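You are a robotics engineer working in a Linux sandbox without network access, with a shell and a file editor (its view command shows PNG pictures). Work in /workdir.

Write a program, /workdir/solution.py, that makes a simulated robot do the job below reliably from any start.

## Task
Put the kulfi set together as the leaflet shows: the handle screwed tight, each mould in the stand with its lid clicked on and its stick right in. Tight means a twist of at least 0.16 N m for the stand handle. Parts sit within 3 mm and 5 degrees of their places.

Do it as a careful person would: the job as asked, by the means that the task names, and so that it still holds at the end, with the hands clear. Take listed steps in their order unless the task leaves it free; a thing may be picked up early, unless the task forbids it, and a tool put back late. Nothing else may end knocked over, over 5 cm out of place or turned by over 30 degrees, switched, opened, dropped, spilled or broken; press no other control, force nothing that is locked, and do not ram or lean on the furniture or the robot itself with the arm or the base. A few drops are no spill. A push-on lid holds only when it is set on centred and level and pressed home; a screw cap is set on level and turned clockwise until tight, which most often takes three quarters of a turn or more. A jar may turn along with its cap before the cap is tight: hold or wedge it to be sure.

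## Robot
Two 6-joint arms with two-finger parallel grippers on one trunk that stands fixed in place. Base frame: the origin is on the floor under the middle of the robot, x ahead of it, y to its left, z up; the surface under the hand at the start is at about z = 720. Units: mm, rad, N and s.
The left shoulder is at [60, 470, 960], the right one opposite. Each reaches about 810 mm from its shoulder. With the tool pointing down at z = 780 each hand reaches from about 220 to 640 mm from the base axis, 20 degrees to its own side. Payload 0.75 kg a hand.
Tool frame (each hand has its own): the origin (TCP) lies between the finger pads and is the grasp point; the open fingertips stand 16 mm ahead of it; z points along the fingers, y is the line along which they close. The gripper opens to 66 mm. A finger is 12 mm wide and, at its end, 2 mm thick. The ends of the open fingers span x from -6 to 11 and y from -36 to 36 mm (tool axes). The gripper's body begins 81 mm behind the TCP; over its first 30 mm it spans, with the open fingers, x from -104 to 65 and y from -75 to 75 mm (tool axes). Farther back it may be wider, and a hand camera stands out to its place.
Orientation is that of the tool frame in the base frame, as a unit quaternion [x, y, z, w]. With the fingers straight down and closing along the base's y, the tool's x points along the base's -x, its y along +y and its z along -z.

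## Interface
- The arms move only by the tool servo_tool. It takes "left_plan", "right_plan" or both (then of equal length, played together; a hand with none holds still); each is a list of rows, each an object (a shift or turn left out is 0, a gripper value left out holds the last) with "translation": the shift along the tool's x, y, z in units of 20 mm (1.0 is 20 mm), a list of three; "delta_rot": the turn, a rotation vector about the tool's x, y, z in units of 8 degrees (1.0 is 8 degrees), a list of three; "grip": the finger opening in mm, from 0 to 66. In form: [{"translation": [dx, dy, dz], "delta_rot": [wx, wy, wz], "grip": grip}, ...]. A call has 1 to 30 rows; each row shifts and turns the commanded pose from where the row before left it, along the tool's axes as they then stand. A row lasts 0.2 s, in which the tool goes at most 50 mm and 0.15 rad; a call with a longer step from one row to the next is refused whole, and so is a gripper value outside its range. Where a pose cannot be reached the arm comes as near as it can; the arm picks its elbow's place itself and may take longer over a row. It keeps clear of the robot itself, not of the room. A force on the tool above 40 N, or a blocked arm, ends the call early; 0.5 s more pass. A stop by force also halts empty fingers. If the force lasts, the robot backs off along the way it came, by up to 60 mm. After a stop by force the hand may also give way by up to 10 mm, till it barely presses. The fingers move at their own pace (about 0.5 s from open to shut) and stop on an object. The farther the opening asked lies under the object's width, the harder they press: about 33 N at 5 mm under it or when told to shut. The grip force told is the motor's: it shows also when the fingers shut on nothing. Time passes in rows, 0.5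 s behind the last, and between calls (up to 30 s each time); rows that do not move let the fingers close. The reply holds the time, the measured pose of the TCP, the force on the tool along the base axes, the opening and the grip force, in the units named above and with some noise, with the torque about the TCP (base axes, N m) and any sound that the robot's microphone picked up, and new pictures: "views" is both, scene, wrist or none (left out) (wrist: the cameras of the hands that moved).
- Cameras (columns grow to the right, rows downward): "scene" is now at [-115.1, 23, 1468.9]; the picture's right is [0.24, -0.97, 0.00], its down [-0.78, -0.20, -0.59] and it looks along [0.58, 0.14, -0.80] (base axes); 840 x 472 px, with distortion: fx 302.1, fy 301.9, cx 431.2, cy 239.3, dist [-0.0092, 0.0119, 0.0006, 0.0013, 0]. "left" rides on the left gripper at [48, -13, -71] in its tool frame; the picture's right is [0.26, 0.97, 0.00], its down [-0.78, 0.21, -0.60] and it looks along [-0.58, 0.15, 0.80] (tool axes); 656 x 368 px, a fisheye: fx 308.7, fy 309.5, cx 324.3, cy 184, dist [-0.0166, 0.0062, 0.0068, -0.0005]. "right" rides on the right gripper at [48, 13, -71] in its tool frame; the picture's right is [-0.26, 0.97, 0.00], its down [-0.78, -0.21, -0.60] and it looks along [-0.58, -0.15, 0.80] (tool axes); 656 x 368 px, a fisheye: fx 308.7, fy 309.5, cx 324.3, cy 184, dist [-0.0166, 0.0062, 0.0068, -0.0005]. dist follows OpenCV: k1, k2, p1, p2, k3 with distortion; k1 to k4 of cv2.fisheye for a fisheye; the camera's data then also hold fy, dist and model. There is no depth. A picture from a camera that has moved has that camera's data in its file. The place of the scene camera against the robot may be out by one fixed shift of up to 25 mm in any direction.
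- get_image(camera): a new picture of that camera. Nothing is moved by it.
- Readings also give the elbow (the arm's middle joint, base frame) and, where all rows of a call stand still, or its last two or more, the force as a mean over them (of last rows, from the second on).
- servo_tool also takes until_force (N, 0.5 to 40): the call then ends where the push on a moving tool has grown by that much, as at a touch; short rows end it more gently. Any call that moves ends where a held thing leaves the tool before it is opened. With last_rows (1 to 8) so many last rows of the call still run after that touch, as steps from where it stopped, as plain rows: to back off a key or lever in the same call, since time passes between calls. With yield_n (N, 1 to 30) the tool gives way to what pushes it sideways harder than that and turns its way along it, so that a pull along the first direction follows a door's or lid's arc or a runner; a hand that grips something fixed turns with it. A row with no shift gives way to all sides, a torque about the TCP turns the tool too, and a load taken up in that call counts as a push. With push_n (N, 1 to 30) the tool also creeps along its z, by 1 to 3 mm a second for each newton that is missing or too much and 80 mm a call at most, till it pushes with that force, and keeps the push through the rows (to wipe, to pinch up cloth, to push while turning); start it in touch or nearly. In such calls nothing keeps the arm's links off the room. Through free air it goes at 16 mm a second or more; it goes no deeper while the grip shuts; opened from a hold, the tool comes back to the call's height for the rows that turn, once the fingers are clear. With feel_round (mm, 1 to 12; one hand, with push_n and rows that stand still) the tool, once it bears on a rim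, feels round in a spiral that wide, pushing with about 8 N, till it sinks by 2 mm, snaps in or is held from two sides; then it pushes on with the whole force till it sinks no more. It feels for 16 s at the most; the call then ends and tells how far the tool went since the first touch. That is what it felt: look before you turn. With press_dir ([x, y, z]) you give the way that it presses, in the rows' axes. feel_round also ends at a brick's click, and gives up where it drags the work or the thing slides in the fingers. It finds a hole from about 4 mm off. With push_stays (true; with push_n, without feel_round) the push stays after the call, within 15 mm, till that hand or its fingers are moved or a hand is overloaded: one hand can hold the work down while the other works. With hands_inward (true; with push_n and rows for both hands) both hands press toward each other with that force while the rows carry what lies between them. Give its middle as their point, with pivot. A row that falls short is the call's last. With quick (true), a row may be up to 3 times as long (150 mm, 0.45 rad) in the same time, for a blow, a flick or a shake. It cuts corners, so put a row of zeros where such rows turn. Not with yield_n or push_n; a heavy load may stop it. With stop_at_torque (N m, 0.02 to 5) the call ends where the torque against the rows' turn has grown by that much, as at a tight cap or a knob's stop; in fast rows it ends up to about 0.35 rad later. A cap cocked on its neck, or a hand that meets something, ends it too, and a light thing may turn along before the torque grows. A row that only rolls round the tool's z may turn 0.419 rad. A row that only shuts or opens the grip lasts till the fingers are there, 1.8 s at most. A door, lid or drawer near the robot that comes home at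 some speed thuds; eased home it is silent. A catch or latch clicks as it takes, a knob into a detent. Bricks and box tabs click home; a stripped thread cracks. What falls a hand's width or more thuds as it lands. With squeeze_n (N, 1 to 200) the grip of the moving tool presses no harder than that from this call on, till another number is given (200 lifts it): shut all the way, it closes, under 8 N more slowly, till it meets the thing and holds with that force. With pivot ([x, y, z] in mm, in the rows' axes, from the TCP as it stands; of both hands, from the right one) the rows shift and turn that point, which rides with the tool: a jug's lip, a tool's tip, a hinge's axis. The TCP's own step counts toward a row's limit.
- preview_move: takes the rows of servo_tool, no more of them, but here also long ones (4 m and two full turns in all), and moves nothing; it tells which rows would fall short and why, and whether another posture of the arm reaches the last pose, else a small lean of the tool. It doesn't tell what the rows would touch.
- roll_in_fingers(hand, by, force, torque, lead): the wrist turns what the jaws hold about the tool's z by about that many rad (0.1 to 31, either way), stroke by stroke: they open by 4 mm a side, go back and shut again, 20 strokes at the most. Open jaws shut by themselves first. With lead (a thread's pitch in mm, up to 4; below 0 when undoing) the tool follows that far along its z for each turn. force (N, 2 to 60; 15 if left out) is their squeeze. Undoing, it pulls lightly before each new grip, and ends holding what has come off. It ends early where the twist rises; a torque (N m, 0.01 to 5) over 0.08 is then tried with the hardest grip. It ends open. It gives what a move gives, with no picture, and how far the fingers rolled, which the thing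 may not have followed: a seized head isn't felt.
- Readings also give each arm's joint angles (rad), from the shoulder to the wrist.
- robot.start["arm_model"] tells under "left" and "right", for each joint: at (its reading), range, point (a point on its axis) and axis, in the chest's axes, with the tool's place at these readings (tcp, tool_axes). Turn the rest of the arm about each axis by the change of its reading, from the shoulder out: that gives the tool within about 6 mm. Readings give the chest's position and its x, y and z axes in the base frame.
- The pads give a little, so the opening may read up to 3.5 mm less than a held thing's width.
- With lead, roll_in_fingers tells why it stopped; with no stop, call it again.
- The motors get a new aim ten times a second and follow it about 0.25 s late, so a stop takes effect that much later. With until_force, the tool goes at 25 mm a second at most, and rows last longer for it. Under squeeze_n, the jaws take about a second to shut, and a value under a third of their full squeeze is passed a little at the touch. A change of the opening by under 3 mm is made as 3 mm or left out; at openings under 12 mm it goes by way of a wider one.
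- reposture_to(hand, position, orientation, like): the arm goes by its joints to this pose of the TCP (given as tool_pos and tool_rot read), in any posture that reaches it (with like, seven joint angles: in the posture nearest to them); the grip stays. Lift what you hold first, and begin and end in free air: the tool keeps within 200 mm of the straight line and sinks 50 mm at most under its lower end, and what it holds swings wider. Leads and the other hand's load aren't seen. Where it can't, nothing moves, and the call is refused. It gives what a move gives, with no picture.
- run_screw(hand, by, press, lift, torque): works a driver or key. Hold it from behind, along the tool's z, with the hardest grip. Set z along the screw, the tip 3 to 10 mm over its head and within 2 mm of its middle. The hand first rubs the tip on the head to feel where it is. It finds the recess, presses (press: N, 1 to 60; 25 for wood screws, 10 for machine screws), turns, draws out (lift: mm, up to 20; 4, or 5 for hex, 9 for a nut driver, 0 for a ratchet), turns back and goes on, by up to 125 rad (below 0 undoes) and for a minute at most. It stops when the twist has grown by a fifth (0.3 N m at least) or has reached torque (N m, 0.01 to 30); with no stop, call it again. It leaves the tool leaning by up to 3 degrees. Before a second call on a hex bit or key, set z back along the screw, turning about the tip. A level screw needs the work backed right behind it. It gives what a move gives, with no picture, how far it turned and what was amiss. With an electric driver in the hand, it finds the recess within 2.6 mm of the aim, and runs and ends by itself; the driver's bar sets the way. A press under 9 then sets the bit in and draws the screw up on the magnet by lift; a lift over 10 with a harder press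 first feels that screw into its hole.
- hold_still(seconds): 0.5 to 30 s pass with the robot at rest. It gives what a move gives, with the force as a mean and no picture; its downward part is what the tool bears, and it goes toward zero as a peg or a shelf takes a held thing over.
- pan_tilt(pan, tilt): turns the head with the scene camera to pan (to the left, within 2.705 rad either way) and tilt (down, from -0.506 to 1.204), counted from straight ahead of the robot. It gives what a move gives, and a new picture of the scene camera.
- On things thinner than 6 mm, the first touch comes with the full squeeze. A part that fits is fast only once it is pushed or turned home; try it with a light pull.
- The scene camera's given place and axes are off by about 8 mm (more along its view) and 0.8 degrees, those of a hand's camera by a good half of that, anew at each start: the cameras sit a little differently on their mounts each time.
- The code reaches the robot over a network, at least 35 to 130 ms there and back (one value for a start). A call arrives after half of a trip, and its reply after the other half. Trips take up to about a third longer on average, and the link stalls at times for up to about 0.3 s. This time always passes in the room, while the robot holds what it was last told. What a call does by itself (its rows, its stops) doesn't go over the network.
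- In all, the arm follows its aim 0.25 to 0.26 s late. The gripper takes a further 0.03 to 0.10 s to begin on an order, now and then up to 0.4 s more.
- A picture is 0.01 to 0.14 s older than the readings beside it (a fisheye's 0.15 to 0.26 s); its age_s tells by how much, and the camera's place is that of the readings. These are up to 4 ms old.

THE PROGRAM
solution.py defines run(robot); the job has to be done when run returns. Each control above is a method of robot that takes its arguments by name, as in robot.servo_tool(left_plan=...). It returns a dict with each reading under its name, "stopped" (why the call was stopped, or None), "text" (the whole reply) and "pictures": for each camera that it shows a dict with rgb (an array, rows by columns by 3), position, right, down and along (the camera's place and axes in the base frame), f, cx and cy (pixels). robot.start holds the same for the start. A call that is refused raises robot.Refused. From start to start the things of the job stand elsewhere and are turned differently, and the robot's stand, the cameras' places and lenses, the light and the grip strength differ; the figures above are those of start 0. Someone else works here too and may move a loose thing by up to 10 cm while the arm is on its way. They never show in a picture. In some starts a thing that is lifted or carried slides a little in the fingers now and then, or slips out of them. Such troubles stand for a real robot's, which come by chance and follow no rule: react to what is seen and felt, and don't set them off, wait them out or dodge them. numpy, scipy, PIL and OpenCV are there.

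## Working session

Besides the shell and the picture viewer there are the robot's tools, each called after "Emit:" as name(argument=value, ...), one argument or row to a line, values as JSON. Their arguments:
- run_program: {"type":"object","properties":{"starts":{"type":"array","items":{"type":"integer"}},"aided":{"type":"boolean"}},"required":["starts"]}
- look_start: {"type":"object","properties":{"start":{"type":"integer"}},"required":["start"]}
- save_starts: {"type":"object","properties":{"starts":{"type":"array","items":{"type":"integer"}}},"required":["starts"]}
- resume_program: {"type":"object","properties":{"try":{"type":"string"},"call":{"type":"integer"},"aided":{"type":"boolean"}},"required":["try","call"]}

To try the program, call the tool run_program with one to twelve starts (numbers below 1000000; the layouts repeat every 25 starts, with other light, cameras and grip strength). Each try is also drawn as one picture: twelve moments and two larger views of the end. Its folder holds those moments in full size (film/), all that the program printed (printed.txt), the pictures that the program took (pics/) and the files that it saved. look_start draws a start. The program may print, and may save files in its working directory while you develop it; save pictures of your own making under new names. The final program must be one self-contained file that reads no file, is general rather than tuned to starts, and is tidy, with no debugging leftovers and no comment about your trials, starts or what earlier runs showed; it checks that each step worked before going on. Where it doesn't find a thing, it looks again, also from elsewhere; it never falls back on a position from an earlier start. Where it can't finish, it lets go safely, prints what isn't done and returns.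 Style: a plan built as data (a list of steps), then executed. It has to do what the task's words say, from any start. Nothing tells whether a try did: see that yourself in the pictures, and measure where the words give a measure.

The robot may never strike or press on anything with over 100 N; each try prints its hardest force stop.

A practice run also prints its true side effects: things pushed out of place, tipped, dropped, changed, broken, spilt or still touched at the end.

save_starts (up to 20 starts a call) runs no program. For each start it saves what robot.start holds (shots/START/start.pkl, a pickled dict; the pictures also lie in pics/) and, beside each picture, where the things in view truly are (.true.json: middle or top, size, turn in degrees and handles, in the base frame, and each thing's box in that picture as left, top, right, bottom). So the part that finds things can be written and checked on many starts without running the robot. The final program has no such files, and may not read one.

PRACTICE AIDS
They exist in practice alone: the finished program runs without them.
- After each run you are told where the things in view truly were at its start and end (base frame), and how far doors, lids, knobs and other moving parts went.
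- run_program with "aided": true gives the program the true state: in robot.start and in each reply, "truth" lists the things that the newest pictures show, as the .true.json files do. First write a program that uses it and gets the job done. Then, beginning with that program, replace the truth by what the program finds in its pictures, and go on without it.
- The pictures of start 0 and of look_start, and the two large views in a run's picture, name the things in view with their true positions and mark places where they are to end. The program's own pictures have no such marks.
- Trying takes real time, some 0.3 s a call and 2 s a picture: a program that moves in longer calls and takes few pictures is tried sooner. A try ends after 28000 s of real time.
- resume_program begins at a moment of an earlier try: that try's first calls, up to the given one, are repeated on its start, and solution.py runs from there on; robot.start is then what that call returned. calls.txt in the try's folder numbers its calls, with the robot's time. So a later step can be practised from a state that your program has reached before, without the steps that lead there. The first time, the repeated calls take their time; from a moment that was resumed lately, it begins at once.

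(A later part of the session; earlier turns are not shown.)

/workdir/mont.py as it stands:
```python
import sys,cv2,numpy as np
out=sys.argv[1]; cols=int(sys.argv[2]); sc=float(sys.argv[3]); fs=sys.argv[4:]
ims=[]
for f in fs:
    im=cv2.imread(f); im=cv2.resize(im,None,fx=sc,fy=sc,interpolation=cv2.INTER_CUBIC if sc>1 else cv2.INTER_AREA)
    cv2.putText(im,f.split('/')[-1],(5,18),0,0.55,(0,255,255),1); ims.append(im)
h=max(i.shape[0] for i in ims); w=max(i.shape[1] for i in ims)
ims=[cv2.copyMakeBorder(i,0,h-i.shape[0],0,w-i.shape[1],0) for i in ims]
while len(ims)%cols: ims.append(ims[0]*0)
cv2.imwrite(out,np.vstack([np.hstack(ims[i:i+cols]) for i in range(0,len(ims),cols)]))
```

```bash
cd /workdir && cat src/fit.py
```

```text
from cam import *  #dev
# ---------------------------------------------------------------- finding edges of known shapes

# What an edge looks like from inside to outside, as weights on brightness, warmth and greenness.
ANY = (0.0, 0.0, 0.0)
LIGHTER, DARKER = (1.0, 0.0, 0.0), (-1.0, 0.0, 0.0)
LESS_ORANGE, MORE_ORANGE = (0.0, -0.7, 0.0), (0.3, 0.6, 0.0)
LESS_GREEN = (0.0, 0.0, -1.0)


class Shape:
    """Edges and solids of a thing in its own axes: z up its middle, the origin at its foot."""

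    def __init__(self):
        self.edges = np.zeros((0, 12))
        self.cones = []
        self.outlines = []
        self.rims = []
        self.hulls = []

    def _add(self, points, tangents, outward, cue):
        self.edges = np.vstack([self.edges, edge_rows(points, tangents, outward, cue)])

    def circle(self, r, z, cue=ANY, at=(0, 0), count=48):
        radial = spokes(count)
        self._add(np.array([at[0], at[1], z]) + r * radial, np.cross(UP, radial), radial, cue)

    def line(self, a, b, cue=ANY, outward=UP, count=20):
        a, b = np.array(a, float), np.array(b, float)
        self._add(np.linspace(a, b, count + 2)[1:-1], unit(b - a), outward, cue)

    def cone(self, r0, z0, r1, z1, cue=None, at=(0, 0), bore=0.0, count=12):
        self.cones.append((at[0], at[1], r0, z0, r1, z1, bore))
        if cue is not None:
            self.outlines.append((np.array([at[0], at[1], 0.0]), r0, z0, r1, z1, cue, count))

    def lathe(self, profile, cue):
        """A round solid through (radius, height) corners from its foot up, seen by its outline."""
        corners = np.array([(0, profile[0][1]), *profile, (0, profile[-1][1])], float)
        normals = [unit(step[::-1] * (1, -1)) for step in np.diff(corners, axis=0)]
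        for (r0, z0), (r1, z1) in zip(profile, profile[1:]):
            self.cone(r0, z0, r1, z1, cue, count=int(np.clip((z1 - z0) / 2.5, 1, 18)))
        for (r, z), below, above in zip(profile, normals, normals[1:]):
            self.rims.append((r, z, below, above, cue, spokes(int(12 + 1.5 * r))))

    def hull(self, corners):
        self.hulls.append(np.unique(ConvexHull(corners).equations.round(5), axis=0))

    def edges_from(self, eye):
        """All edges, with the outlines that the round parts have when seen from eye."""
        rows = [self.edges]
        for at, r0, z0, r1, z1, cue, count in self.outlines:
            slope, d = (r1 - r0) / (z1 - z0), eye - at
            c = (r0 + slope * (d[2] - z0)) / max(np.hypot(d[0], d[1]), 1e-6)
            if abs(c) < 1:
                for a in np.arctan2(d[1], d[0]) + np.arccos(c) * np.array([1, -1]):
                    radial = np.array([np.cos(a), np.sin(a), 0])
                    points = np.linspace(at + r0 * radial + z0 * UP, at + r1 * radial + z1 * UP, count + 2)[1:-1]
                    rows.append(edge_rows(points, unit(UP + slope * radial), radial, cue))
        for r, z, below, above, cue, radial in self.rims:
            sight = np.column_stack([radial @ eye - r, np.full(len(radial), eye[2] - z)])
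            out = radial[(sight @ below) * (sight @ above) < 0]
            slant = below + above
            rows.append(edge_rows(r * out + z * UP, out[:, [1, 0, 2]] * (-1, 1, 0), slant[0] * out + slant[1] * UP, cue))
        return np.vstack(rows)

    def hides(self, eye, points, margin):
        """Whether the solids, grown by margin, lie between eye and each point."""
        ray = points - eye
        hidden = np.zeros(len(points), bool)
        dz = np.where(np.abs(ray[:, 2]) < 1e-6, 1e-6, ray[:, 2])
        for x, y, r0, z0, r1, z1, bore in self.cones:
            ta, tb = (z0 - margin - eye[2]) / dz, (z1 + margin - eye[2]) / dz
            t0, t1 = np.maximum(np.minimum(ta, tb), 0), np.minimum(np.maximum(ta, tb), 1)
            slope, o = (r1 - r0) / (z1 - z0), eye[:2] - (x, y)
            ra, rb = r0 + margin + slope * (eye[2] - z0), slope * dz
            dd, od = (ray[:, :2] ** 2).sum(1), ray[:, :2] @ o
            a, b, c = dd - rb * rb, od - ra * rb, o @ o - ra * ra
            nearest = np.clip(-b / np.where(np.abs(a) < 1e-9, 1e-9, a), t0, t1)
            hit = (t0 < t1) & np.any([a * t * t + 2 * b * t + c < 0 for t in (t0, t1, nearest)], axis=0)
            if bore:
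                hit &= np.any([dd * t * t + 2 * od * t + o @ o > (bore - margin) ** 2 for t in (t0, t1)], axis=0)
            hidden |= hit
        for planes in self.hulls:
            rate = ray @ planes[:, :3].T
            t = (margin - planes[:, 3] - planes[:, :3] @ eye) / np.where(np.abs(rate) < 1e-9, 1e-9, rate)
            enter, leave = np.where(rate <= -1e-9, t, 0).max(1), np.where(rate > -1e-9, t, 1).min(1)
            hidden |= np.maximum(enter, 0) < np.minimum(leave, 1)
        return hidden


def spokes(count):
    a = np.arange(count) * 2 * np.pi / count
    return np.column_stack([np.cos(a), np.sin(a), 0 * a])


def edge_rows(points, tangents, outward, cue):
    return np.hstack([np.broadcast_to(np.array(v, float), points.shape) for v in (points, tangents, outward, cue)])


def hidden_by(blockers, X):
    """Whether points in the camera's axes are behind any of the (shape, pose, margin) blockers."""
    hidden = np.zeros(len(X), bool)
    for shape, T, margin in blockers:
        back = inv(T)
        hidden |= shape.hides(back[:3, 3], apply(back, X), margin)
    return hidden


class Outline:
    """The visible edges of a shape at pose T in the camera's axes, and how they move with T."""

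    def __init__(self, picture, shape, T, blockers):
        eye = inv(T)[:3, 3]
        rows = shape.edges_from(eye)
        rows = rows[~shape.hides(eye, rows[:, :3], -0.12)]
        X = apply(T, rows[:, :3])
        uv = picture.project(X)
        self.possible = len(rows)
        keep = picture.shows(uv) & (X[:, 2] > 5)
        keep[keep] = ~hidden_by(blockers, X[keep])
        rows, X, uv = rows[keep], X[keep], uv[keep]
        slope = np.stack([(picture.project(X + 0.01 * e) - uv) / 0.01 for e in np.eye(3)], -1)
        along = np.einsum("nij,nj->ni", slope, rows[:, 3:6] @ T[:3, :3].T)
        normal = along[:, ::-1] * (1, -1) / np.maximum(np.linalg.norm(along, axis=1, keepdims=True), 1e-9)
        pull = np.einsum("ni,nij->nj", normal, slope)
        side = np.where((pull * (rows[:, 6:9] @ T[:3, :3].T)).sum(1) < 0, -1.0, 1.0)[:, None]
        self.points, self.uv, self.normal, self.cue = rows[:, :3], uv, normal * side, rows[:, 9:]
        self.arm = X - T[:3, 3]
        self.slope = slope
        self.J = np.hstack([pull * side, np.cross(self.arm, pull * side)])

    def response(self, gradient):
        """Edge strength from 0 to 1 for channel gradients of shape (edges, samples, 3)."""
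        signed = np.maximum(np.einsum("nkc,nc->nk", gradient, self.cue), 0)
        return np.where(self.cue.any(1)[:, None], signed, np.linalg.norm(gradient, axis=2))

    def candidates(self, picture, reach, count=5):
        """Offsets along the normals, and strengths from 0 to 1, of the best edges within reach."""
        steps = np.arange(-reach - 1, reach + 1.01, 0.5)
        across = self.uv[:, None] + steps[None, :, None] * self.normal[:, None]
        tangent = self.normal[:, None, ::-1] * (1, -1)
        profile = sum(picture.sample(across + k * tangent) for k in (-1, 0, 1)) / 3
        strength = self.response(profile[:, 2:] - profile[:, :-2])
        before, here, after = strength[:, :-2], strength[:, 1:-1], strength[:, 2:]
        peak = np.where((here > before) & (here >= after), here, 0)
        offset = steps[2:-2] + 0.25 * (before - after) / np.minimum(before - 2 * here + after, -1e-6)
        best = np.argsort(-peak, axis=1)[:, :count]
        return np.take_along_axis(offset, best, 1), saturate(np.take_along_axis(peak, best, 1))


def saturate(strength):
    return strength ** 2 / (strength ** 2 + 12.0)


def likely_poses(picture, line, cov, count):
    """The best changes of pose on a grid over all that the covariance allows."""
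    pick = np.linspace(0, len(line.uv) - 1, min(len(line.uv), 140)).astype(int)
    root = np.linalg.cholesky(cov + 1e-12 * np.eye(6))
    slope = line.slope[pick]
    flow = np.concatenate([slope, np.cross(line.arm[pick, None], slope)], axis=2) @ root
    _, spread, axes = np.linalg.svd(line.J[pick] @ root / np.sqrt(len(pick)), full_matrices=False)
    step = 1.5
    while np.prod(2 * np.floor(3 * spread / step + 0.4) + 1) > 30000:
        step *= 1.15
    ticks = [np.arange(-n, n + 1) * step / max(s, 1e-9) for s in spread for n in [np.floor(3 * s / step + 0.4)]]
    grid = np.stack(np.meshgrid(*ticks, indexing="ij"), -1).reshape(-1, len(ticks))
    grid = grid[(grid ** 2).sum(1) < 14]
    if len(grid) == 1:
        return [np.zeros(6)], step
    moved = line.uv[pick, None] + (flow @ (grid @ axes).T).transpose(0, 2, 1)
    smooth = cv2.GaussianBlur(picture.channels, (0, 0), 0.5 * step)
    half = line.normal[pick, None] * 0.7 * step
    gradient = picture.sample(moved + half, smooth) - picture.sample(moved - half, smooth)
    cue = line.cue[pick]
    signed = np.maximum(np.einsum("nkc,nc->nk", gradient, cue), 0)
    strength = np.where(cue.any(1)[:, None], signed, np.linalg.norm(gradient, axis=2))
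    score = (strength / (strength + 15)).mean(0) - 0.004 * (grid ** 2).sum(1)
    found = []
    for _ in range(count):
        best = grid[np.argmax(score)]
        found.append(root @ (best @ axes))
        score[np.linalg.norm((grid - best) * spread, axis=1) < 1.6 * step] = -9
        if score.max() < -8:
            break
    return found, step


class Fit:
    """A shape's pose drawn onto the picture's edges from a first guess, held near a prior."""

    def __init__(self, picture, shape, T, prior, cov, blockers, blur):
        self.T, self.support, self.count, self.score = T, 0.0, 0, -np.inf
        stiffness = np.linalg.inv(cov + 1e-12 * np.eye(6))
        for widths in ((blur, 0.8 * blur, 0.6 * blur, 1.0, 0.8), (0.9, 0.7, 0.6, 0.6, 0.6)):
            line = Outline(picture, shape, self.T, blockers)
            if len(line.uv) < 8:
                return
            offset, strength = line.candidates(picture, np.ceil(2.5 * widths[0]))
            known, change = difference(self.T, prior), np.zeros(6)
            trust = min(1.0, 60 / len(offset)) / 0.4 ** 2
            for width in widths:
                miss = offset - (line.J @ change)[:, None]
                near = strength * np.exp(-0.5 * (miss / width) ** 2)
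                share = near / (near.sum(1, keepdims=True) + 0.2)
                self.information = trust * (line.J.T * share.sum(1)) @ line.J
                pull = trust * line.J.T @ (share * miss).sum(1)
                change += np.linalg.solve(self.information + stiffness, pull - stiffness @ (known + change))
            self.T = nudge(self.T, change)
        off = difference(self.T, prior)
        self.line, self.share, self.miss = line, share, miss
        self.count, self.support = len(offset), near.max(1).mean()
        self.surprise = off @ stiffness @ off
        self.pull = stiffness @ off
        self.score = self.support - 0.004 * self.surprise


def locate(picture, shape, prior, cov, blockers, tries=4):
    """The best Fit of a shape that is expected at prior with covariance cov, or None if out of view."""
    line = Outline(picture, shape, prior, blockers)
    if len(line.uv) < 12:
        return None
    starts, step = likely_poses(picture, line, cov, tries)
    fits = [Fit(picture, shape, nudge(prior, d), prior, cov, blockers, step) for d in starts]
    best = max(fits, key=lambda f: f.score)
    return best if best.count else None
```

```bash
cd /workdir && python3 mont.py v/m.png 2 0.6 runs/022_start39/o0009_left.jpg runs/022_start39/o0011_left.jpg runs/022_start25/o0134_right.jpg runs/022_start25/o0225_right.jpg; cat src/cam.py src/parts.py
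```

```text
from kin import *  #dev
# ---------------------------------------------------------------- pictures

CHANNELS = np.array([[1 / 3, 1 / 3, 1 / 3], [0.7, 0.0, -0.7], [-0.5, 1.0, -0.5]], np.float32)


class Picture:
    """One picture with its lens; camera axes are right, down, along."""

    def __init__(self, data):
        self.rgb = np.asarray(data["rgb"])
        self.height, self.width = self.rgb.shape[:2]
        self.focal = np.array([data["f"], data.get("fy", data["f"])])
        self.centre = np.array([data["cx"], data["cy"]])
        self.dist = np.array(data["dist"], float)
        self.fisheye = data["model"] == "fisheye"
        axes = np.column_stack([data["right"], data["down"], data["along"]])
        self.given = pose(data["position"], Rotation.from_matrix(axes).as_matrix())
        colour = self.rgb.astype(np.float32)
        lit = colour.mean(2) > 12
        colour *= 80.0 / max(np.median(colour[lit].mean(1)), 25.0) if lit.any() else 1.0
        self.channels = cv2.GaussianBlur(colour @ CHANNELS.T, (0, 0), 0.6)

    def sample(self, uv, image=None):
        image = self.channels if image is None else image
        uv = np.asarray(uv, np.float32)
        flat = uv.reshape(len(uv), -1, 2)
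        got = cv2.remap(image, flat[..., 0], flat[..., 1], cv2.INTER_LINEAR, borderMode=cv2.BORDER_REPLICATE)
        return got.reshape(uv.shape[:-1] + image.shape[2:])

    def shows(self, uv, margin=3):
        inside = np.all((uv > margin) & (uv < np.array([self.width, self.height]) - 1 - margin), axis=-1)
        if self.fisheye:
            inside &= np.linalg.norm((uv - self.centre) / self.focal, axis=-1) < 1.04
        return inside

    def project(self, X):
        """Pixels of points given in the camera's axes."""
        k = self.dist
        if self.fisheye:
            r = np.maximum(np.hypot(X[..., 0], X[..., 1]), 1e-9)
            t = np.minimum(np.arctan2(r, X[..., 2]), 1.5)
            t2 = t * t
            scale = t * (1 + t2 * (k[0] + t2 * (k[1] + t2 * (k[2] + t2 * k[3])))) / r
            return X[..., :2] * scale[..., None] * self.focal + self.centre
        xy = X[..., :2] / np.maximum(X[..., 2:], 1e-6)
        return self._distort(xy) * self.focal + self.centre

    def _distort(self, xy):
        k, x, y = self.dist, xy[..., 0], xy[..., 1]
        r2 = x * x + y * y
        radial = 1 + r2 * (k[0] + r2 * (k[1] + r2 * k[4]))
        return np.stack([x * radial + 2 * k[2] * x * y + k[3] * (r2 + 2 * x * x),
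                         y * radial + k[2] * (r2 + 2 * y * y) + 2 * k[3] * x * y], -1)

    def rays(self, uv):
        """Unit rays in the camera's axes through pixels."""
        seen = (np.asarray(uv, float) - self.centre) / self.focal
        k = self.dist
        if self.fisheye:
            bent = np.maximum(np.linalg.norm(seen, axis=-1, keepdims=True), 1e-9)
            t = bent
            for _ in range(6):
                t2 = t * t
                t = bent / (1 + t2 * (k[0] + t2 * (k[1] + t2 * (k[2] + t2 * k[3]))))
            return np.concatenate([seen / bent * np.sin(t), np.cos(t)], -1)
        xy = seen
        for _ in range(6):
            xy = xy + seen - self._distort(xy)
        d = np.concatenate([xy, np.ones_like(xy[..., :1])], -1)
        return d / np.linalg.norm(d, axis=-1, keepdims=True)
from shapes import *  #dev
MOULD_HEIGHT, LID_HEIGHT, STICK_HEIGHT, HANDLE_HEIGHT = 89.6, 22.2, 114.0, 128.7
LID_DECK, LID_OVERLAP, STICK_SHOULDER = 14.2, 10.7, 74.0
LEAFLET_SLOPE = 0.65


def mould_shape():
    s = Shape()
    s.cone(12.4, 0, 21.5, MOULD_HEIGHT, ANY, count=10)
    s.circle(21.5, MOULD_HEIGHT, DARKER)
    s.circle(19.9, MOULD_HEIGHT, LIGHTER)
    s.circle(12.4, 0, count=16)
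    return s


def lid_shape():
    s = Shape()
    s.lathe([(25.1, 0), (24.6, LID_DECK)], LESS_ORANGE)
    s.circle(24.6, LID_DECK, count=36)
    s.cone(8.4, LID_DECK, 8.4, LID_HEIGHT)
    s.circle(8.4, LID_DECK, count=20)
    s.circle(8.4, LID_HEIGHT, count=20)
    s.circle(4.5, LID_HEIGHT, MORE_ORANGE, count=16)
    return s


def stick_shape():
    s = Shape()
    s.lathe([(2.8, 0), (2.8, STICK_SHOULDER)], LESS_GREEN)
    s.lathe([(5.5, STICK_SHOULDER), (6.4, 75.5), (6.4, 110), (5.0, STICK_HEIGHT)], LESS_GREEN)
    return s


def handle_shape():
    s = Shape()
    s.lathe([(13.0, 0), (13.0, 2), (8.7, 15)], ANY)
    s.cone(8.7, 15, 4.8, 21)
    s.circle(8.7, 15, DARKER, count=24)
    s.circle(4.8, 21, LIGHTER, count=12)
    s.cone(4.8, 21, 4.8, 108, ANY, count=14)
    s.lathe([(11, 108.5), (13.7, 111.2), (13.7, 124.2), (11, HANDLE_HEIGHT)], LIGHTER)
    return s


def block_shape():
    """The block that the sticks stand in, long along its x."""
    s = Shape()
    s.hull(box((-100, 100), (-30, 30), (0, 40)))
    for y in (-30, -10, 10, 30):
        s.line((-105, y, 40), (105, y, 40))
    return s


def leaflet_shape():
    """The leaflet, with the middle of its lower edge at the origin, leaning back along its x."""
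    s = Shape()
    for z in np.linspace(0, 270, 14):
        s.line((LEAFLET_SLOPE * z, -240, z), (LEAFLET_SLOPE * z, 240, z))
    return s
```

View /workdir/v/m.png

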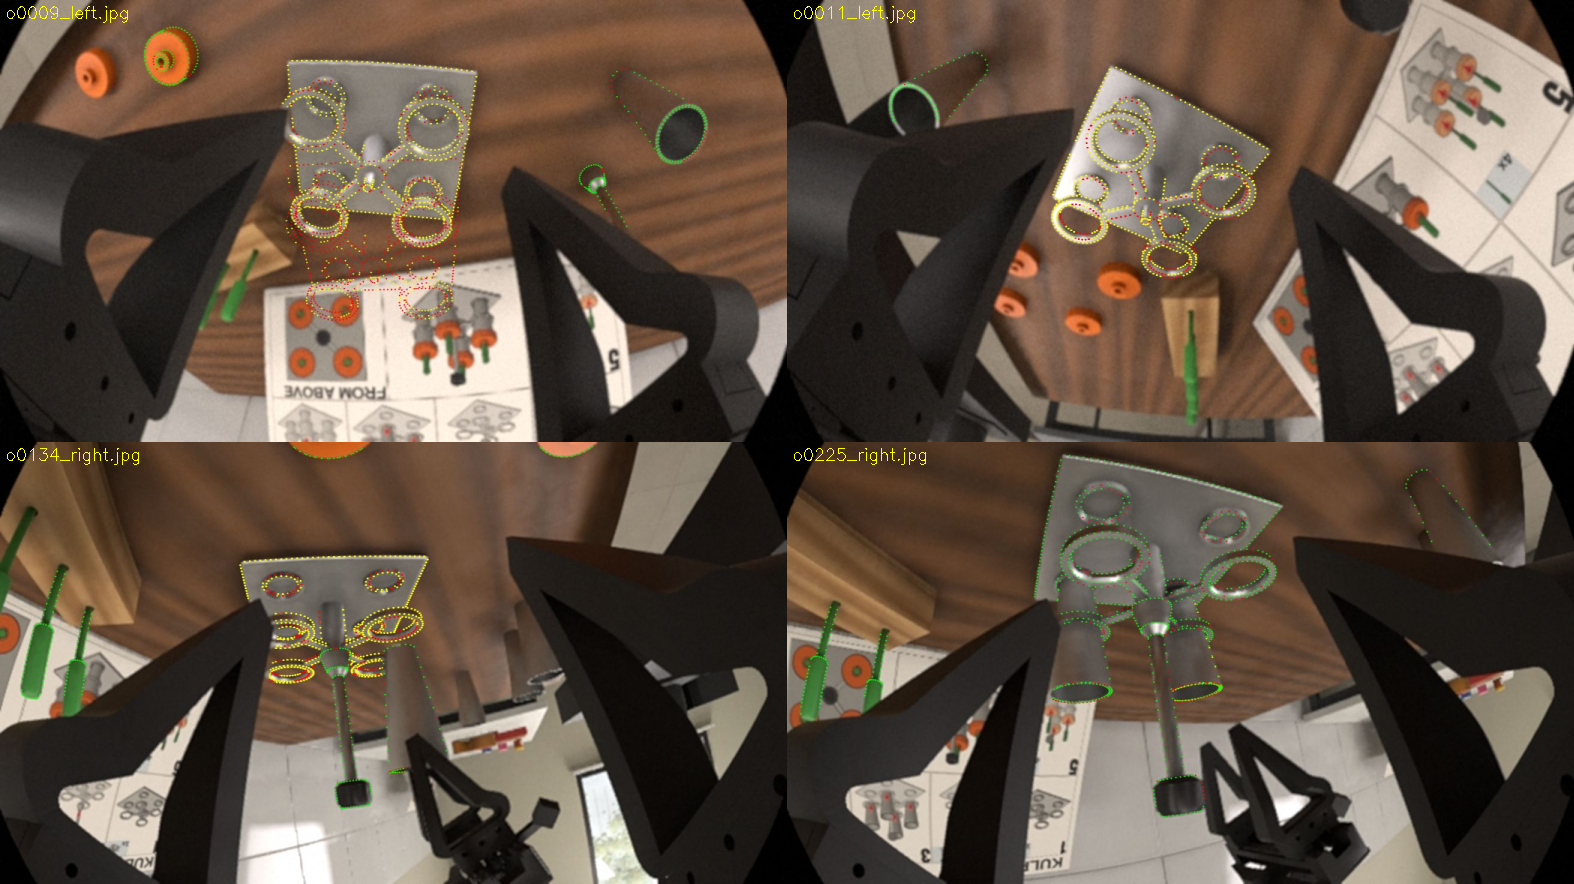

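```bash
cd /workdir; tail -22 runs/022_start39/log.txt | cut -c1-200; tail -14 runs/022_start39/calls.txt | cut -c1-250; grep -n -B22 -A12 "TROUBLE" runs/022_start32/log.txt | cut -c1-200
```

```text
  spot stand 0.23 ('TRUE', [459.0, 73.0, 754.0], 154.0, 0, [720.0, 788.0], 'est', [439.3, 30.6, 754.9], 0.1)
  look 251 left stand!! n829 s0.25 x6; stand!! n825 s0.25 x4; stand!! n786 s0.51 x15 | mould!!,n66,s0.35,x1
  look 253 left stand!! n740 s0.20 x2; stand!! n742 s0.19 x1; stand!! n759 s0.27 x17 | mould!!,n111,s0.34,x1
TROUBLE 253 t 641.3 find the parts: a stand cannot be found
  spot stand 0.94 ('TRUE', [459.0, 73.0, 754.0], 154.0, 0, [720.0, 788.0], 'est', [460.6, 62.0, 755.0], 0.1)
  look 259 left stand!! n823 s0.51 x3; stand!! n823 s0.52 x2; stand!! n824 s0.52 x2 | mould!!,n124,s0.41,x0
  look 260 left stand!! n821 s0.52 x3; stand!! n830 s0.52 x2; stand!! n830 s0.52 x2 | mould!!,n124,s0.41,x0
  spot stand 0.43 ('TRUE', [459.0, 73.0, 754.0], 154.0, 0, [720.0, 788.0], 'est', [494.0, 50.0, 755.0], 0.1)
  look 261 left stand!! n823 s0.28 x4; stand!! n824 s0.28 x1; stand!! n828 s0.52 x14 | mould!!,n124,s0.42,x0
  look 263 left stand!! n801 s0.25 x1; stand!! n795 s0.27 x3; stand!! n773 s0.49 x15 | 
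  spot stand 0.40 ('TRUE', [459.0, 73.0, 754.0], 154.0, 0, [720.0, 788.0], 'est', [478.0, 88.0, 755.0], 0.1)
  look 265 left stand!! n822 s0.15 x2; stand!! n787 s0.19 x9; stand!! n718 s0.55 x13 | 
  look 267 left stand!! n817 s0.16 x5; stand!! n816 s0.17 x3; stand!! n746 s0.54 x13 | 
  spot stand 0.31 ('TRUE', [459.0, 73.0, 754.0], 154.0, 0, [720.0, 788.0], 'est', [431.3, 78.6, 755.0], 0.1)
  look 269 left stand!! n817 s0.19 x1; stand!! n819 s0.18 x1; stand!! n774 s0.55 x13 | 
  look 270 left stand!! n823 s0.20 x3; stand!! n823 s0.20 x2; stand!! n776 s0.55 x12 | 
TROUBLE 277 t 703.8 find the parts: the left arm fell short
  spot stand 0.96 ('TRUE', [459.0, 73.0, 754.0], 154.0, 0, [720.0, 788.0], 'est', [460.4, 61.6, 755.0], 0.1)
TROUBLE 283 t 721.8 find the parts: the left arm fell short
TROUBLE 285 t 724.5 find the parts: the left arm fell short
TROUBLE 287 t 727.4 find the parts: the left arm fell short
Not done: find the parts; have the stand within reach; set the handle on the stand; screw the handle tight; put mould 1 in the stand; put mould 2 in the stand; put mould 3 in the stand; put mould 4 in
274 691.8 s get_image
275 700.3 s servo_tool
276 703.0 s servo_tool
277 703.8 s reposture_to
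278 707.7 s servo_tool
279 712.6 s servo_tool
280 714.2 s servo_tool
281 714.4 s get_image
282 720.9 s servo_tool
283 721.8 s reposture_to
284 723.7 s servo_tool
285 724.5 s reposture_to
286 726.5 s servo_tool
287 727.4 s reposture_to
228-    press 17 [ -0.48  -0.98 -12.02] [0.15 0.37] [-4.7 -6.3 19.8]
229-  look 307 left stand n336 s0.75 x5; lid n136 s0.78 x0 | 
230-   ('TRUE', [399.0, -14.0, 818.0], -80.0, 0, [807.0, 829.0], 'est', [401.1, -13.6, 816.6], 0.3)
231-FITTED lid 0 [-0.11 -0.04 -0.18] [-0.  0.] t 526.2
232-  CHECKPOINT s10 call 307 t 526.2
233-CHOOSE lid right lean 12 pick 0.1 put 0.5
234-  look 309 right lid n141 s0.87 x4 | 
235-  look 311 right lid n141 s0.77 x5 | 
236-  look 313 right lid n123 s0.64 x3 | 
237-    miss [-0.7 -1.2 -2.2]
238-    miss [2.  1.2 1.1]
239-    miss [-1.7  0.2 -1. ]
240-  look 319 right lid n98 s0.54 x1 | 
241-  look 322 right stand n218 s0.80 x5; lid n98 s0.57 x0 | 
242-  look 324 left stand n410 s0.67 x5; lid n93 s0.57 x4 | 
243-  look 327 left stand n385 s0.70 x4; lid n90 s0.63 x2 | mould!!,n60,s0.40,x4
244-    miss [-0.5 -1.4 -4.2]
245-    miss [1.5 2.6 4.2]
246-    miss [-0.6 -0.9 -2. ]
247-    miss [0.2 0.5 0.8]
248-    lower -1.5 [0.67 1.77 0.34] [ -6.5 -12.5   0.3]
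249-    lower -6 [ 2.14  2.95 -0.57] [3.4 7.5 4.4]
250:TROUBLE 333 t 568.9 click lid 2 on: the lid does not go in
251-  look 335 right stand n206 s0.78 x5; lid n98 s0.58 x5 | 
252-  look 336 left stand n389 s0.70 x4; lid n91 s0.62 x2 | 
253-  look 339 left stand n388 s0.69 x4; lid n92 s0.62 x3 | mould!!,n64,s0.40,x4
254-    miss [-0.4 -0.2 -4.7]
255-    miss [0.3 1.1 2.3]
256-    miss [0.2 0.6 0.3]
257-    lower -1.5 [0.82 1.61 0.86] [2.3 5.3 1.1]
258-    lower -6 [-0.58 -0.99 -7.14] [2.5 6.1 0.8]
259-    lower -10.7 [ 0.56  1.22 -9.79] [ -6.8 -13.8   4.6]
260-    press 5 [ -0.09  -0.23 -10.09] [-0.07 -0.41] [-3.9 -9.3  5.9]
261-    press 9 [ -0.85  -0.38 -10.45] [ 0.26 -0.03] [-4.1 -8.2 10.7]
262-  EXTRA 347 {'heard': 'snap'}
```

```bash
cd /workdir && cat src/kin.py src/world.py
```

```text
from collections import namedtuple
from contextlib import suppress
from functools import lru_cache

import cv2
import numpy as np
from scipy.ndimage import map_coordinates
from scipy.sparse.csgraph import dijkstra
from scipy.spatial import ConvexHull
from scipy.spatial.transform import Rotation

# ---------------------------------------------------------------- geometry

UP = np.array([0.0, 0.0, 1.0])
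DOWN = np.diag([-1.0, 1.0, -1.0])
HANDS = ("left", "right")
MIRROR = {"left": np.array([-1.0, 1, 1, -1, 1, -1]), "right": np.ones(6)}
SHOULDER = {"left": np.array([60.0, 470.0, 960.0]), "right": np.array([60.0, -470.0, 960.0])}
UPPER_ARM = np.array([59.55, 0.0, 300.0])
FOREARM = 300.0
WRIST_TO_TCP = 199.75
FULL_REACH, EASY_REACH = 603.0, 590.0
Q_LOW = np.array([-3.05, -1.81, 0.035, -3.05, -1.83, -3.05])
Q_HIGH = np.array([3.05, 1.22, 3.10, 3.05, 2.19, 3.05])


def unit(v):
    return v / np.linalg.norm(v)


def wrap(a, period=2 * np.pi):
    return (a + period / 2) % period - period / 2


def rot(v):
    return cv2.Rodrigues(np.array(v, float))[0]


def rotvec(R):
    return Rotation.from_matrix(R).as_rotvec()


def rot_y(a):
    c, s = np.cos(a), np.sin(a)
    return np.array([[c, 0, s], [0, 1, 0], [-s, 0, c]])


def rot_z(a):
    c, s = np.cos(a), np.sin(a)
    return np.array([[c, -s, 0], [s, c, 0], [0, 0, 1]])


def align(a, b):
    """The shortest turn that takes direction a to direction b."""
    axis = np.cross(a, b)
    return rot(axis * np.arctan2(np.linalg.norm(axis), a @ b) / max(np.linalg.norm(axis), 1e-12))


def pose(p=(0, 0, 0), R=np.eye(3)):
    T = np.eye(4)
    T[:3, :3], T[:3, 3] = R, p
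    return T


def inv(T):
    return pose(-T[:3, :3].T @ T[:3, 3], T[:3, :3].T)


def apply(T, points):
    return np.asarray(points, float) @ T[:3, :3].T + T[:3, 3]


def nudge(T, d):
    """T shifted by d[:3] and turned about its own origin by d[3:], both in the outer axes."""
    return pose(T[:3, 3] + d[:3], rot(d[3:]) @ T[:3, :3])


def shifted(T, offset):
    return pose(T[:3, 3] + offset, T[:3, :3])


def difference(A, B):
    """The d for which nudge(B, d) is A."""
    return np.r_[A[:3, 3] - B[:3, 3], rotvec(A[:3, :3] @ B[:3, :3].T)]


def hand_axes(heading, lean):
    """Tool axes with the fingers down, leaning by lean toward heading; the camera trails."""
    return rot_z(heading) @ rot_y(-lean) @ DOWN


# ---------------------------------------------------------------- arm kinematics

def chain(hand, q):
    """Tool pose, joint points and joint axes; q counts as on the right arm."""
    R1 = rot_z(q[0])
    R2 = R1 @ rot_y(q[1])
    R3 = R2 @ rot_y(q[2])
    R4 = R3 @ rot_z(q[3])
    R5 = R4 @ rot_y(q[4])
    shoulder = SHOULDER[hand]
    elbow = shoulder + R2 @ UPPER_ARM
    wrist = elbow + R3[:, 2] * FOREARM
    tool = pose(wrist + R5[:, 2] * WRIST_TO_TCP, R5 @ rot_z(q[5]))
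    points = np.array([shoulder, shoulder, elbow, wrist, wrist, wrist])
    axes = np.array([UP, R1[:, 1], R1[:, 1], R3[:, 2], R4[:, 1], R5[:, 2]])
    return tool, points, axes


def forward(hand, q):
    return chain(hand, q)[0]


def jacobian(hand, q):
    tool, points, axes = chain(hand, q)
    return np.vstack([np.cross(axes, tool[:3, 3] - points).T, axes.T])


def wrist_reach(hand, T):
    return np.linalg.norm(T[:3, 3] - WRIST_TO_TCP * T[:3, 2] - SHOULDER[hand])


def solve(hand, T):
    """Joint angles that come nearest to a tool pose, with the elbow up and the wrist unflipped."""
    w = T[:3, 3] - WRIST_TO_TCP * T[:3, 2] - SHOULDER[hand]
    upper, offset = np.linalg.norm(UPPER_ARM), np.arctan2(UPPER_ARM[0], UPPER_ARM[2])
    c = np.clip((w @ w - upper ** 2 - FOREARM ** 2) / (2 * upper * FOREARM), -1, 1)
    bend = np.arccos(c)
    q1 = np.arctan2(w[1], w[0])
    q2 = np.arctan2(np.hypot(w[0], w[1]), w[2]) - np.arctan2(FOREARM * np.sin(bend), upper + FOREARM * c) - offset
    q3 = bend + offset
    W = (rot_z(q1) @ rot_y(q2 + q3)).T @ T[:3, :3]
    return np.array([q1, q2, q3, np.arctan2(W[1, 2], W[0, 2]), np.arccos(np.clip(W[2, 2], -1, 1)),
                     np.arctan2(W[2, 1], -W[2, 0])])


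def inverse(hand, T, reach=FULL_REACH):
    """Joint angles for a tool pose, or None if it is out of reach."""
    if wrist_reach(hand, T) > reach:
        return None
    q = solve(hand, T)
    return q if np.all((q > Q_LOW) & (q < Q_HIGH)) else None
from parts import *  #dev
# ---------------------------------------------------------------- one estimate of everything

TABLE_Z = 720.0
FIXED = np.array([0.02, 0.02, 0.02, 1e-4, 1e-4, 1e-4])
JOINT_OFFSET = np.array([0.02, 0.02, 0.025, 0.045, 0.045, 0.045])
JOINT_FLEX = np.array([1e-5, 0.001, 0.002, 0.005, 0.005, 1e-5])
JOINT_SLACK = np.array([0.0007, 0.0007, 0.001, 0.0015, 0.0015, 0.0015])


def carried(offset):
    """How a pose at offset from a frame's origin changes when that frame is nudged."""
    A = np.eye(6)
    A[:3, 3:] = np.cross(np.eye(3), offset).T
    return A


def turned(R):
    return np.kron(np.eye(2), R)


def gravity_torques(hand, q):
    tool, points, axes = chain(hand, q)
    shoulder, elbow, wrist = points[1:4]
    masses = ((0.8, shoulder + 0.7 * (elbow - shoulder), 2), (0.75, elbow + 0.6 * (wrist - elbow), 3),
              (0.9, wrist + 90 * tool[:3, 2], 6))
    torques = np.zeros(6)
    for mass, centre, count in masses:
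        torques[:count] += (np.cross(centre - points, -9.81e-3 * mass * UP) * axes).sum(1)[:count]
    return torques


class Frame:
    """A pose on a parent frame whose error is part of the estimate."""

    def __init__(self, world, parent, T, sigma):
        self.world, self.parent, self.T = world, parent, T
        self.slots = world.add(self, sigma)

    def shift(self, d):
        self.T = nudge(self.T, d)

    def place(self):
        """The pose in the base frame and its derivative by all errors of the estimate."""
        above, J = self.parent.place() if self.parent else (np.eye(4), np.zeros((6, len(self.world.cov))))
        T = above @ self.T
        J = carried(T[:3, 3] - above[:3, 3]) @ J
        J[:, self.slots] += turned(above[:3, :3])
        return T, J

    @property
    def at(self):
        return self.parent.at @ self.T if self.parent else self.T

    def loosen(self, sigma, height=0.0):
        """Add doubt about the place of the point at that height on the own axis, and about turns round it."""
        A = carried(-height * self.T[:3, 2])
        self.world.cov[self.slots, self.slots] += A @ np.diag(np.square(sigma)) @ A.T

    def reset(self, parent, T, sigma, height=0.0):
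        self.parent, self.T = parent, T
        self.world.cov[self.slots, :] = self.world.cov[:, self.slots] = 0
        self.loosen(sigma, height)

    def attach(self, parent, sigma):
        """Ride on another frame from now on, with sigma of new doubt."""
        self.T, J = self.world.relative(parent, self)
        self.parent = parent
        change = np.eye(len(self.world.cov))
        change[self.slots] = J
        self.world.cov = change @ self.world.cov @ change.T
        self.loosen(sigma)


class Tool:
    """Where a tool truly is: the joint readings plus offsets, flex under weight and a wandering rest."""

    def __init__(self, world, hand, q):
        self.world, self.hand, self.q = world, hand, q
        self.errors = np.zeros(18)
        self.slots = world.add(self, np.r_[JOINT_OFFSET, JOINT_FLEX, JOINT_SLACK])

    def shift(self, d):
        self.errors += d

    def error_terms(self, q):
        return np.hstack([np.eye(6), np.diag(gravity_torques(self.hand, q)), np.eye(6)])

    def true_joints(self, q):
        return q + self.error_terms(q) @ self.errors

    def motor_joints(self, q):
        return q - self.error_terms(q) @ self.errors

    @property
    def at(self):
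        return forward(self.hand, self.true_joints(self.q))

    def place(self):
        q = self.true_joints(self.q)
        J = np.zeros((6, len(self.world.cov)))
        J[:, self.slots] = jacobian(self.hand, q) @ self.error_terms(self.q)
        return forward(self.hand, q), J

    def moved_to(self, q):
        kept = np.exp(-np.linalg.norm(q - self.q) / 0.6 - 0.01)
        slack = slice(self.slots.stop - 6, self.slots.stop)
        self.q = q
        self.errors[12:] *= kept
        self.world.cov[slack, :] *= kept
        self.world.cov[:, slack] *= kept
        self.world.cov[slack, slack] += (1 - kept ** 2) * np.diag(JOINT_SLACK ** 2)


class World:
    """A Kalman filter over the arms' and cameras' errors and the places of all things."""

    def __init__(self):
        self.cov = np.zeros((0, 0))
        self.members = []
        self.table = Frame(self, None, pose([0, 0, TABLE_Z]), np.r_[0.01, 0.01, 3.0, 5e-4, 5e-4, 1e-5])

    def add(self, member, sigma):
        n = len(self.cov)
        self.cov = np.pad(self.cov, (0, len(sigma)))
        self.cov[n:, n:] = np.diag(np.square(sigma))
        self.members.append(member)
        return slice(n, n + len(sigma))

    def relative(self, viewer, frame):
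        """The pose of frame in the viewer's axes and its derivative."""
        (V, Jv), (T, Jt) = viewer.place(), frame.place()
        return inv(V) @ T, turned(V[:3, :3].T) @ (Jt - carried(T[:3, 3] - V[:3, 3]) @ Jv)

    def learn(self, J, expected_cov, change, information):
        """Take in that a pose with derivative J was best explained after the given change."""
        stiffness = np.linalg.inv(expected_cov)
        gain = self.cov @ J.T @ stiffness
        step = gain @ change
        for member in self.members:
            member.shift(step[member.slots])
        self.cov = self.cov - gain @ (expected_cov - np.linalg.inv(stiffness + information)) @ gain.T
        self.cov = (self.cov + self.cov.T) / 2

    def expect(self, camera, frame):
        T, J = self.relative(camera, frame)
        ray, distance = unit(T[:3, 3]), np.linalg.norm(T[:3, 3])
        floor = np.diag([(0.05 + 0.0005 * distance) ** 2] * 3 + [0.002 ** 2] * 3)
        floor[:3, :3] += np.outer(ray, ray) * (0.003 * distance) ** 2
        return T, J, J @ self.cov @ J.T + floor
```

View /workdir/runs/022_start39/film.png

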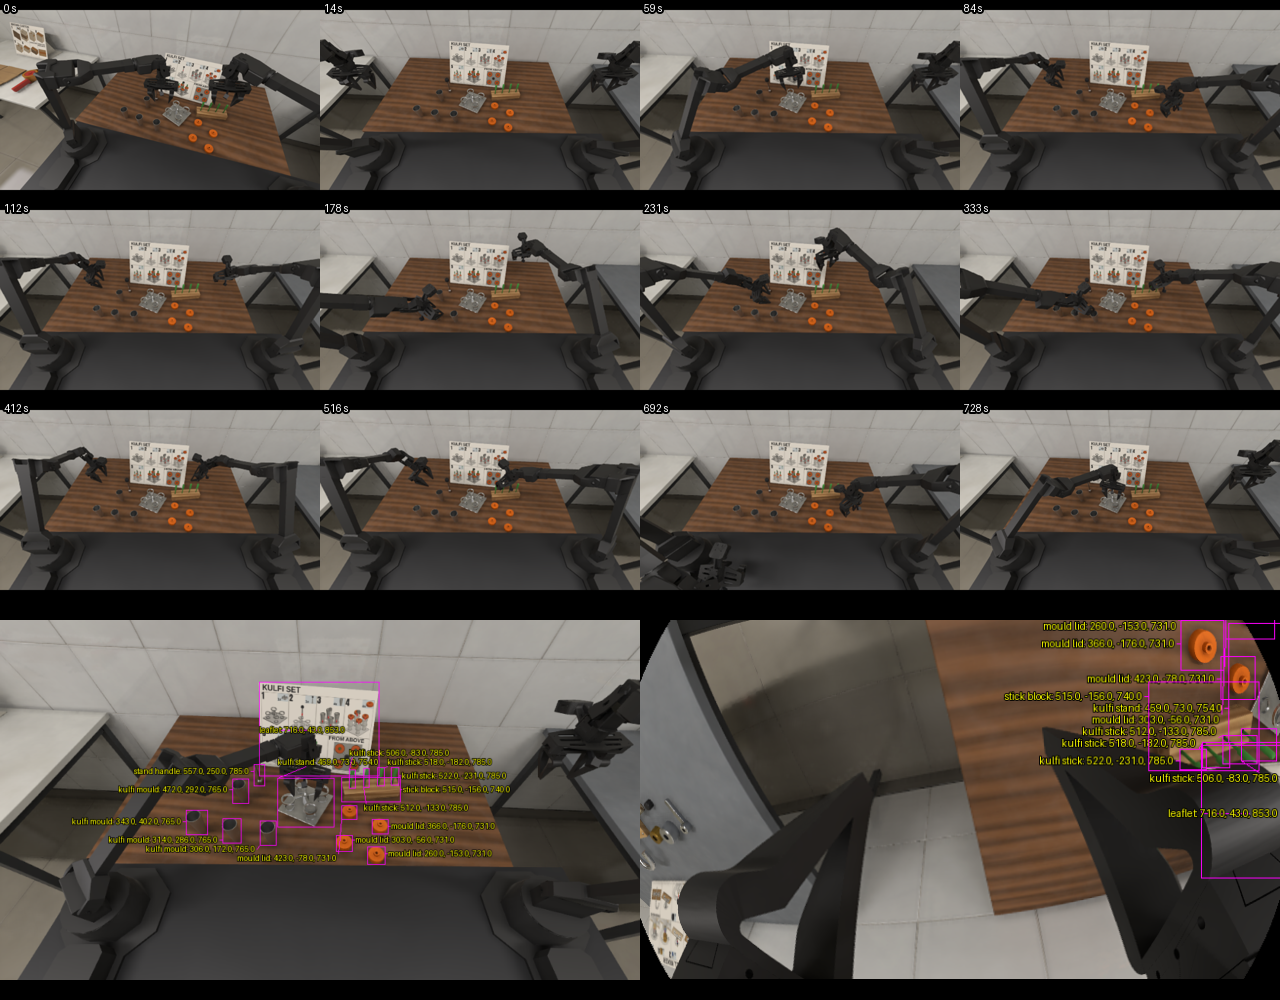

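```bash
cd /workdir && ls runs/022_start39/pics | tail -6; ls runs/022_start39 | grep -v jpg; cat dry.py | head -70; df -h /workdir | tail -1; du -sh runs/022_start32
```

```text
315_left.json
315_left.png
318_right.json
318_right.png
325_scene.json
325_scene.png
calls.txt
film
film.png
log.txt
pics
printed.txt
s00_0.ck
s01_2.ck
solution.py
"""offline dry run of the planning with a perfect arm and no pictures"""
import sys,time,pickle,traceback,io,contextlib
import numpy as np
import solution as S
from solution import *
from t14 import truth
class Fake:
    class Refused(Exception): pass
    def __init__(s,n):
        s.start=pickle.load(open(f'shots/{n}/start.pkl','rb')); s.start['truth']=list({(t['name'],tuple(t['centre'])):t for m in (n%25,n%25+25,n%25+50) for t in truth(m)}.values()); s.t=0
        s.aim={h:forward(h,read_joints(s.start,h)) for h in HANDS}; s.w=dict.fromkeys(HANDS,66.); s.q={h:solve(h,s.aim[h]) for h in HANDS}; s.rolls=0
    def reply(s,**k):
        r=dict(stopped=None,time=round(s.t,1)); r.update(k)
        for h in HANDS:
            T,P,_=chain(h,s.q[h]); r.update({h+'_tool_pos':T[:3,3],h+'_tool_rot':Rotation.from_matrix(T[:3,:3]).as_quat(),h+'_joint angles':np.insert(s.q[h]*MIRROR[h],2,0),h+'_elbow':P[2],h+'_gripper_width':s.w[h],h+'_force':[0,0,0],h+'_moment':[0,0,0.5*(s.rolls>=2)]})
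        return r
    def reposture_to(s,hand,**k): s.aim[hand]=forward(hand,s.q[hand]); s.t+=1; return s.reply()
    def get_image(s,camera): return dict(pictures={camera:s.start['pictures'][camera]})
    def pan_tilt(s,**k): return s.reply()
    def servo_tool(s,**k):
        for h in HANDS:
            for r in k.get(h+'_plan',[]):
                w=np.radians(8)*np.array(r.get('delta_rot',[0,0,0.])); assert np.linalg.norm(w)<0.15 or (np.abs(w[:2]).max()<1e-6 and not any(r['translation'])),r
                s.aim[h]=s.aim[h]@pose(20*np.array(r['translation']),rot(w)); a=solve(h,s.aim[h])-SAG; s.q[h]=np.clip(s.q[h],a-FRICTION,a+FRICTION); s.t+=0.2
                if 'grip' in r:
                    s.w[h]=r['grip']
                    if r['grip']==0:
                        p=forward(h,s.q[h])[:3,3]; t=min(s.J.things,key=lambda t:np.linalg.norm(apply(t.at,t.kind.grip_height*UP)-p)); s.w[h]=t.kind.grip_width-1
        s.t+=0.6
        if 'stop_at_torque' in k:
            s.rolls+=1
            if s.rolls==2: s.J.handle.frame.T[2,3]=HUB_TOP; return s.reply(stopped='torque')
        return s.reply(heard='snap')
def look(s,arm,*w):
    s.robot.r.pics=getattr(s.robot.r,'pics',0)+1
    for t in w: t.seen=True
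    return [True]*len(w)
def spot(s,look,places,count=8):
    out=[]
    for t in R.start['truth']:
        k={**TRUE_KINDS,'stick block':BLOCK,'leaflet':LEAFLET}.get(t['name'])
        if k and look is k.looks[0]:
            T=pose([*t['centre'][:2],720],rot_z(np.radians(t['yaw']+90*(k is LEAFLET))))@pose([-96*(k is LEAFLET),0,0])@look.rest; out.append((0.9,T))
    return out or [(0.9,pose([760,0,720]))]*(look is LEAFLET.looks[0])
Overview.spot=spot; import builtins; S.print=print=builtins.print; run=S._run
Bench.look=look; Bench.dev_read=lambda s,r:None; S.checkpoint=lambda *a:None
init=Job.__init__
def init2(s,r): init(s,r); r.r.J=s
Job.__init__=init2
for n in map(int,sys.argv[1:]):
    R=Fake(n); t=time.time(); o=io.StringIO()
    with contextlib.redirect_stdout(o):
        try: run(R)
        except Exception as e: print('FAIL',repr(e)); print(''.join('FAIL '+l+'\n' for l in traceback.format_exc().split('\n')[-12:] if 'File' in l))
    print('==',n,'cpu %.0f robot %.0f pics %d'%(time.time()-t,R.t,getattr(R,'pics',0)))
    print(' | '.join(l.replace('CHOOSE ','').replace('lean ','').replace('pick ','').replace('put ','').replace('left','L').replace('right','R') for l in o.getvalue().split('\n') if l.startswith(('CHOOSE','STAND','FAIL','TROUBLE','Not done'))))
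/dev/vda        252G  2.7G   79G   4% /
370M	runs/022_start32
```

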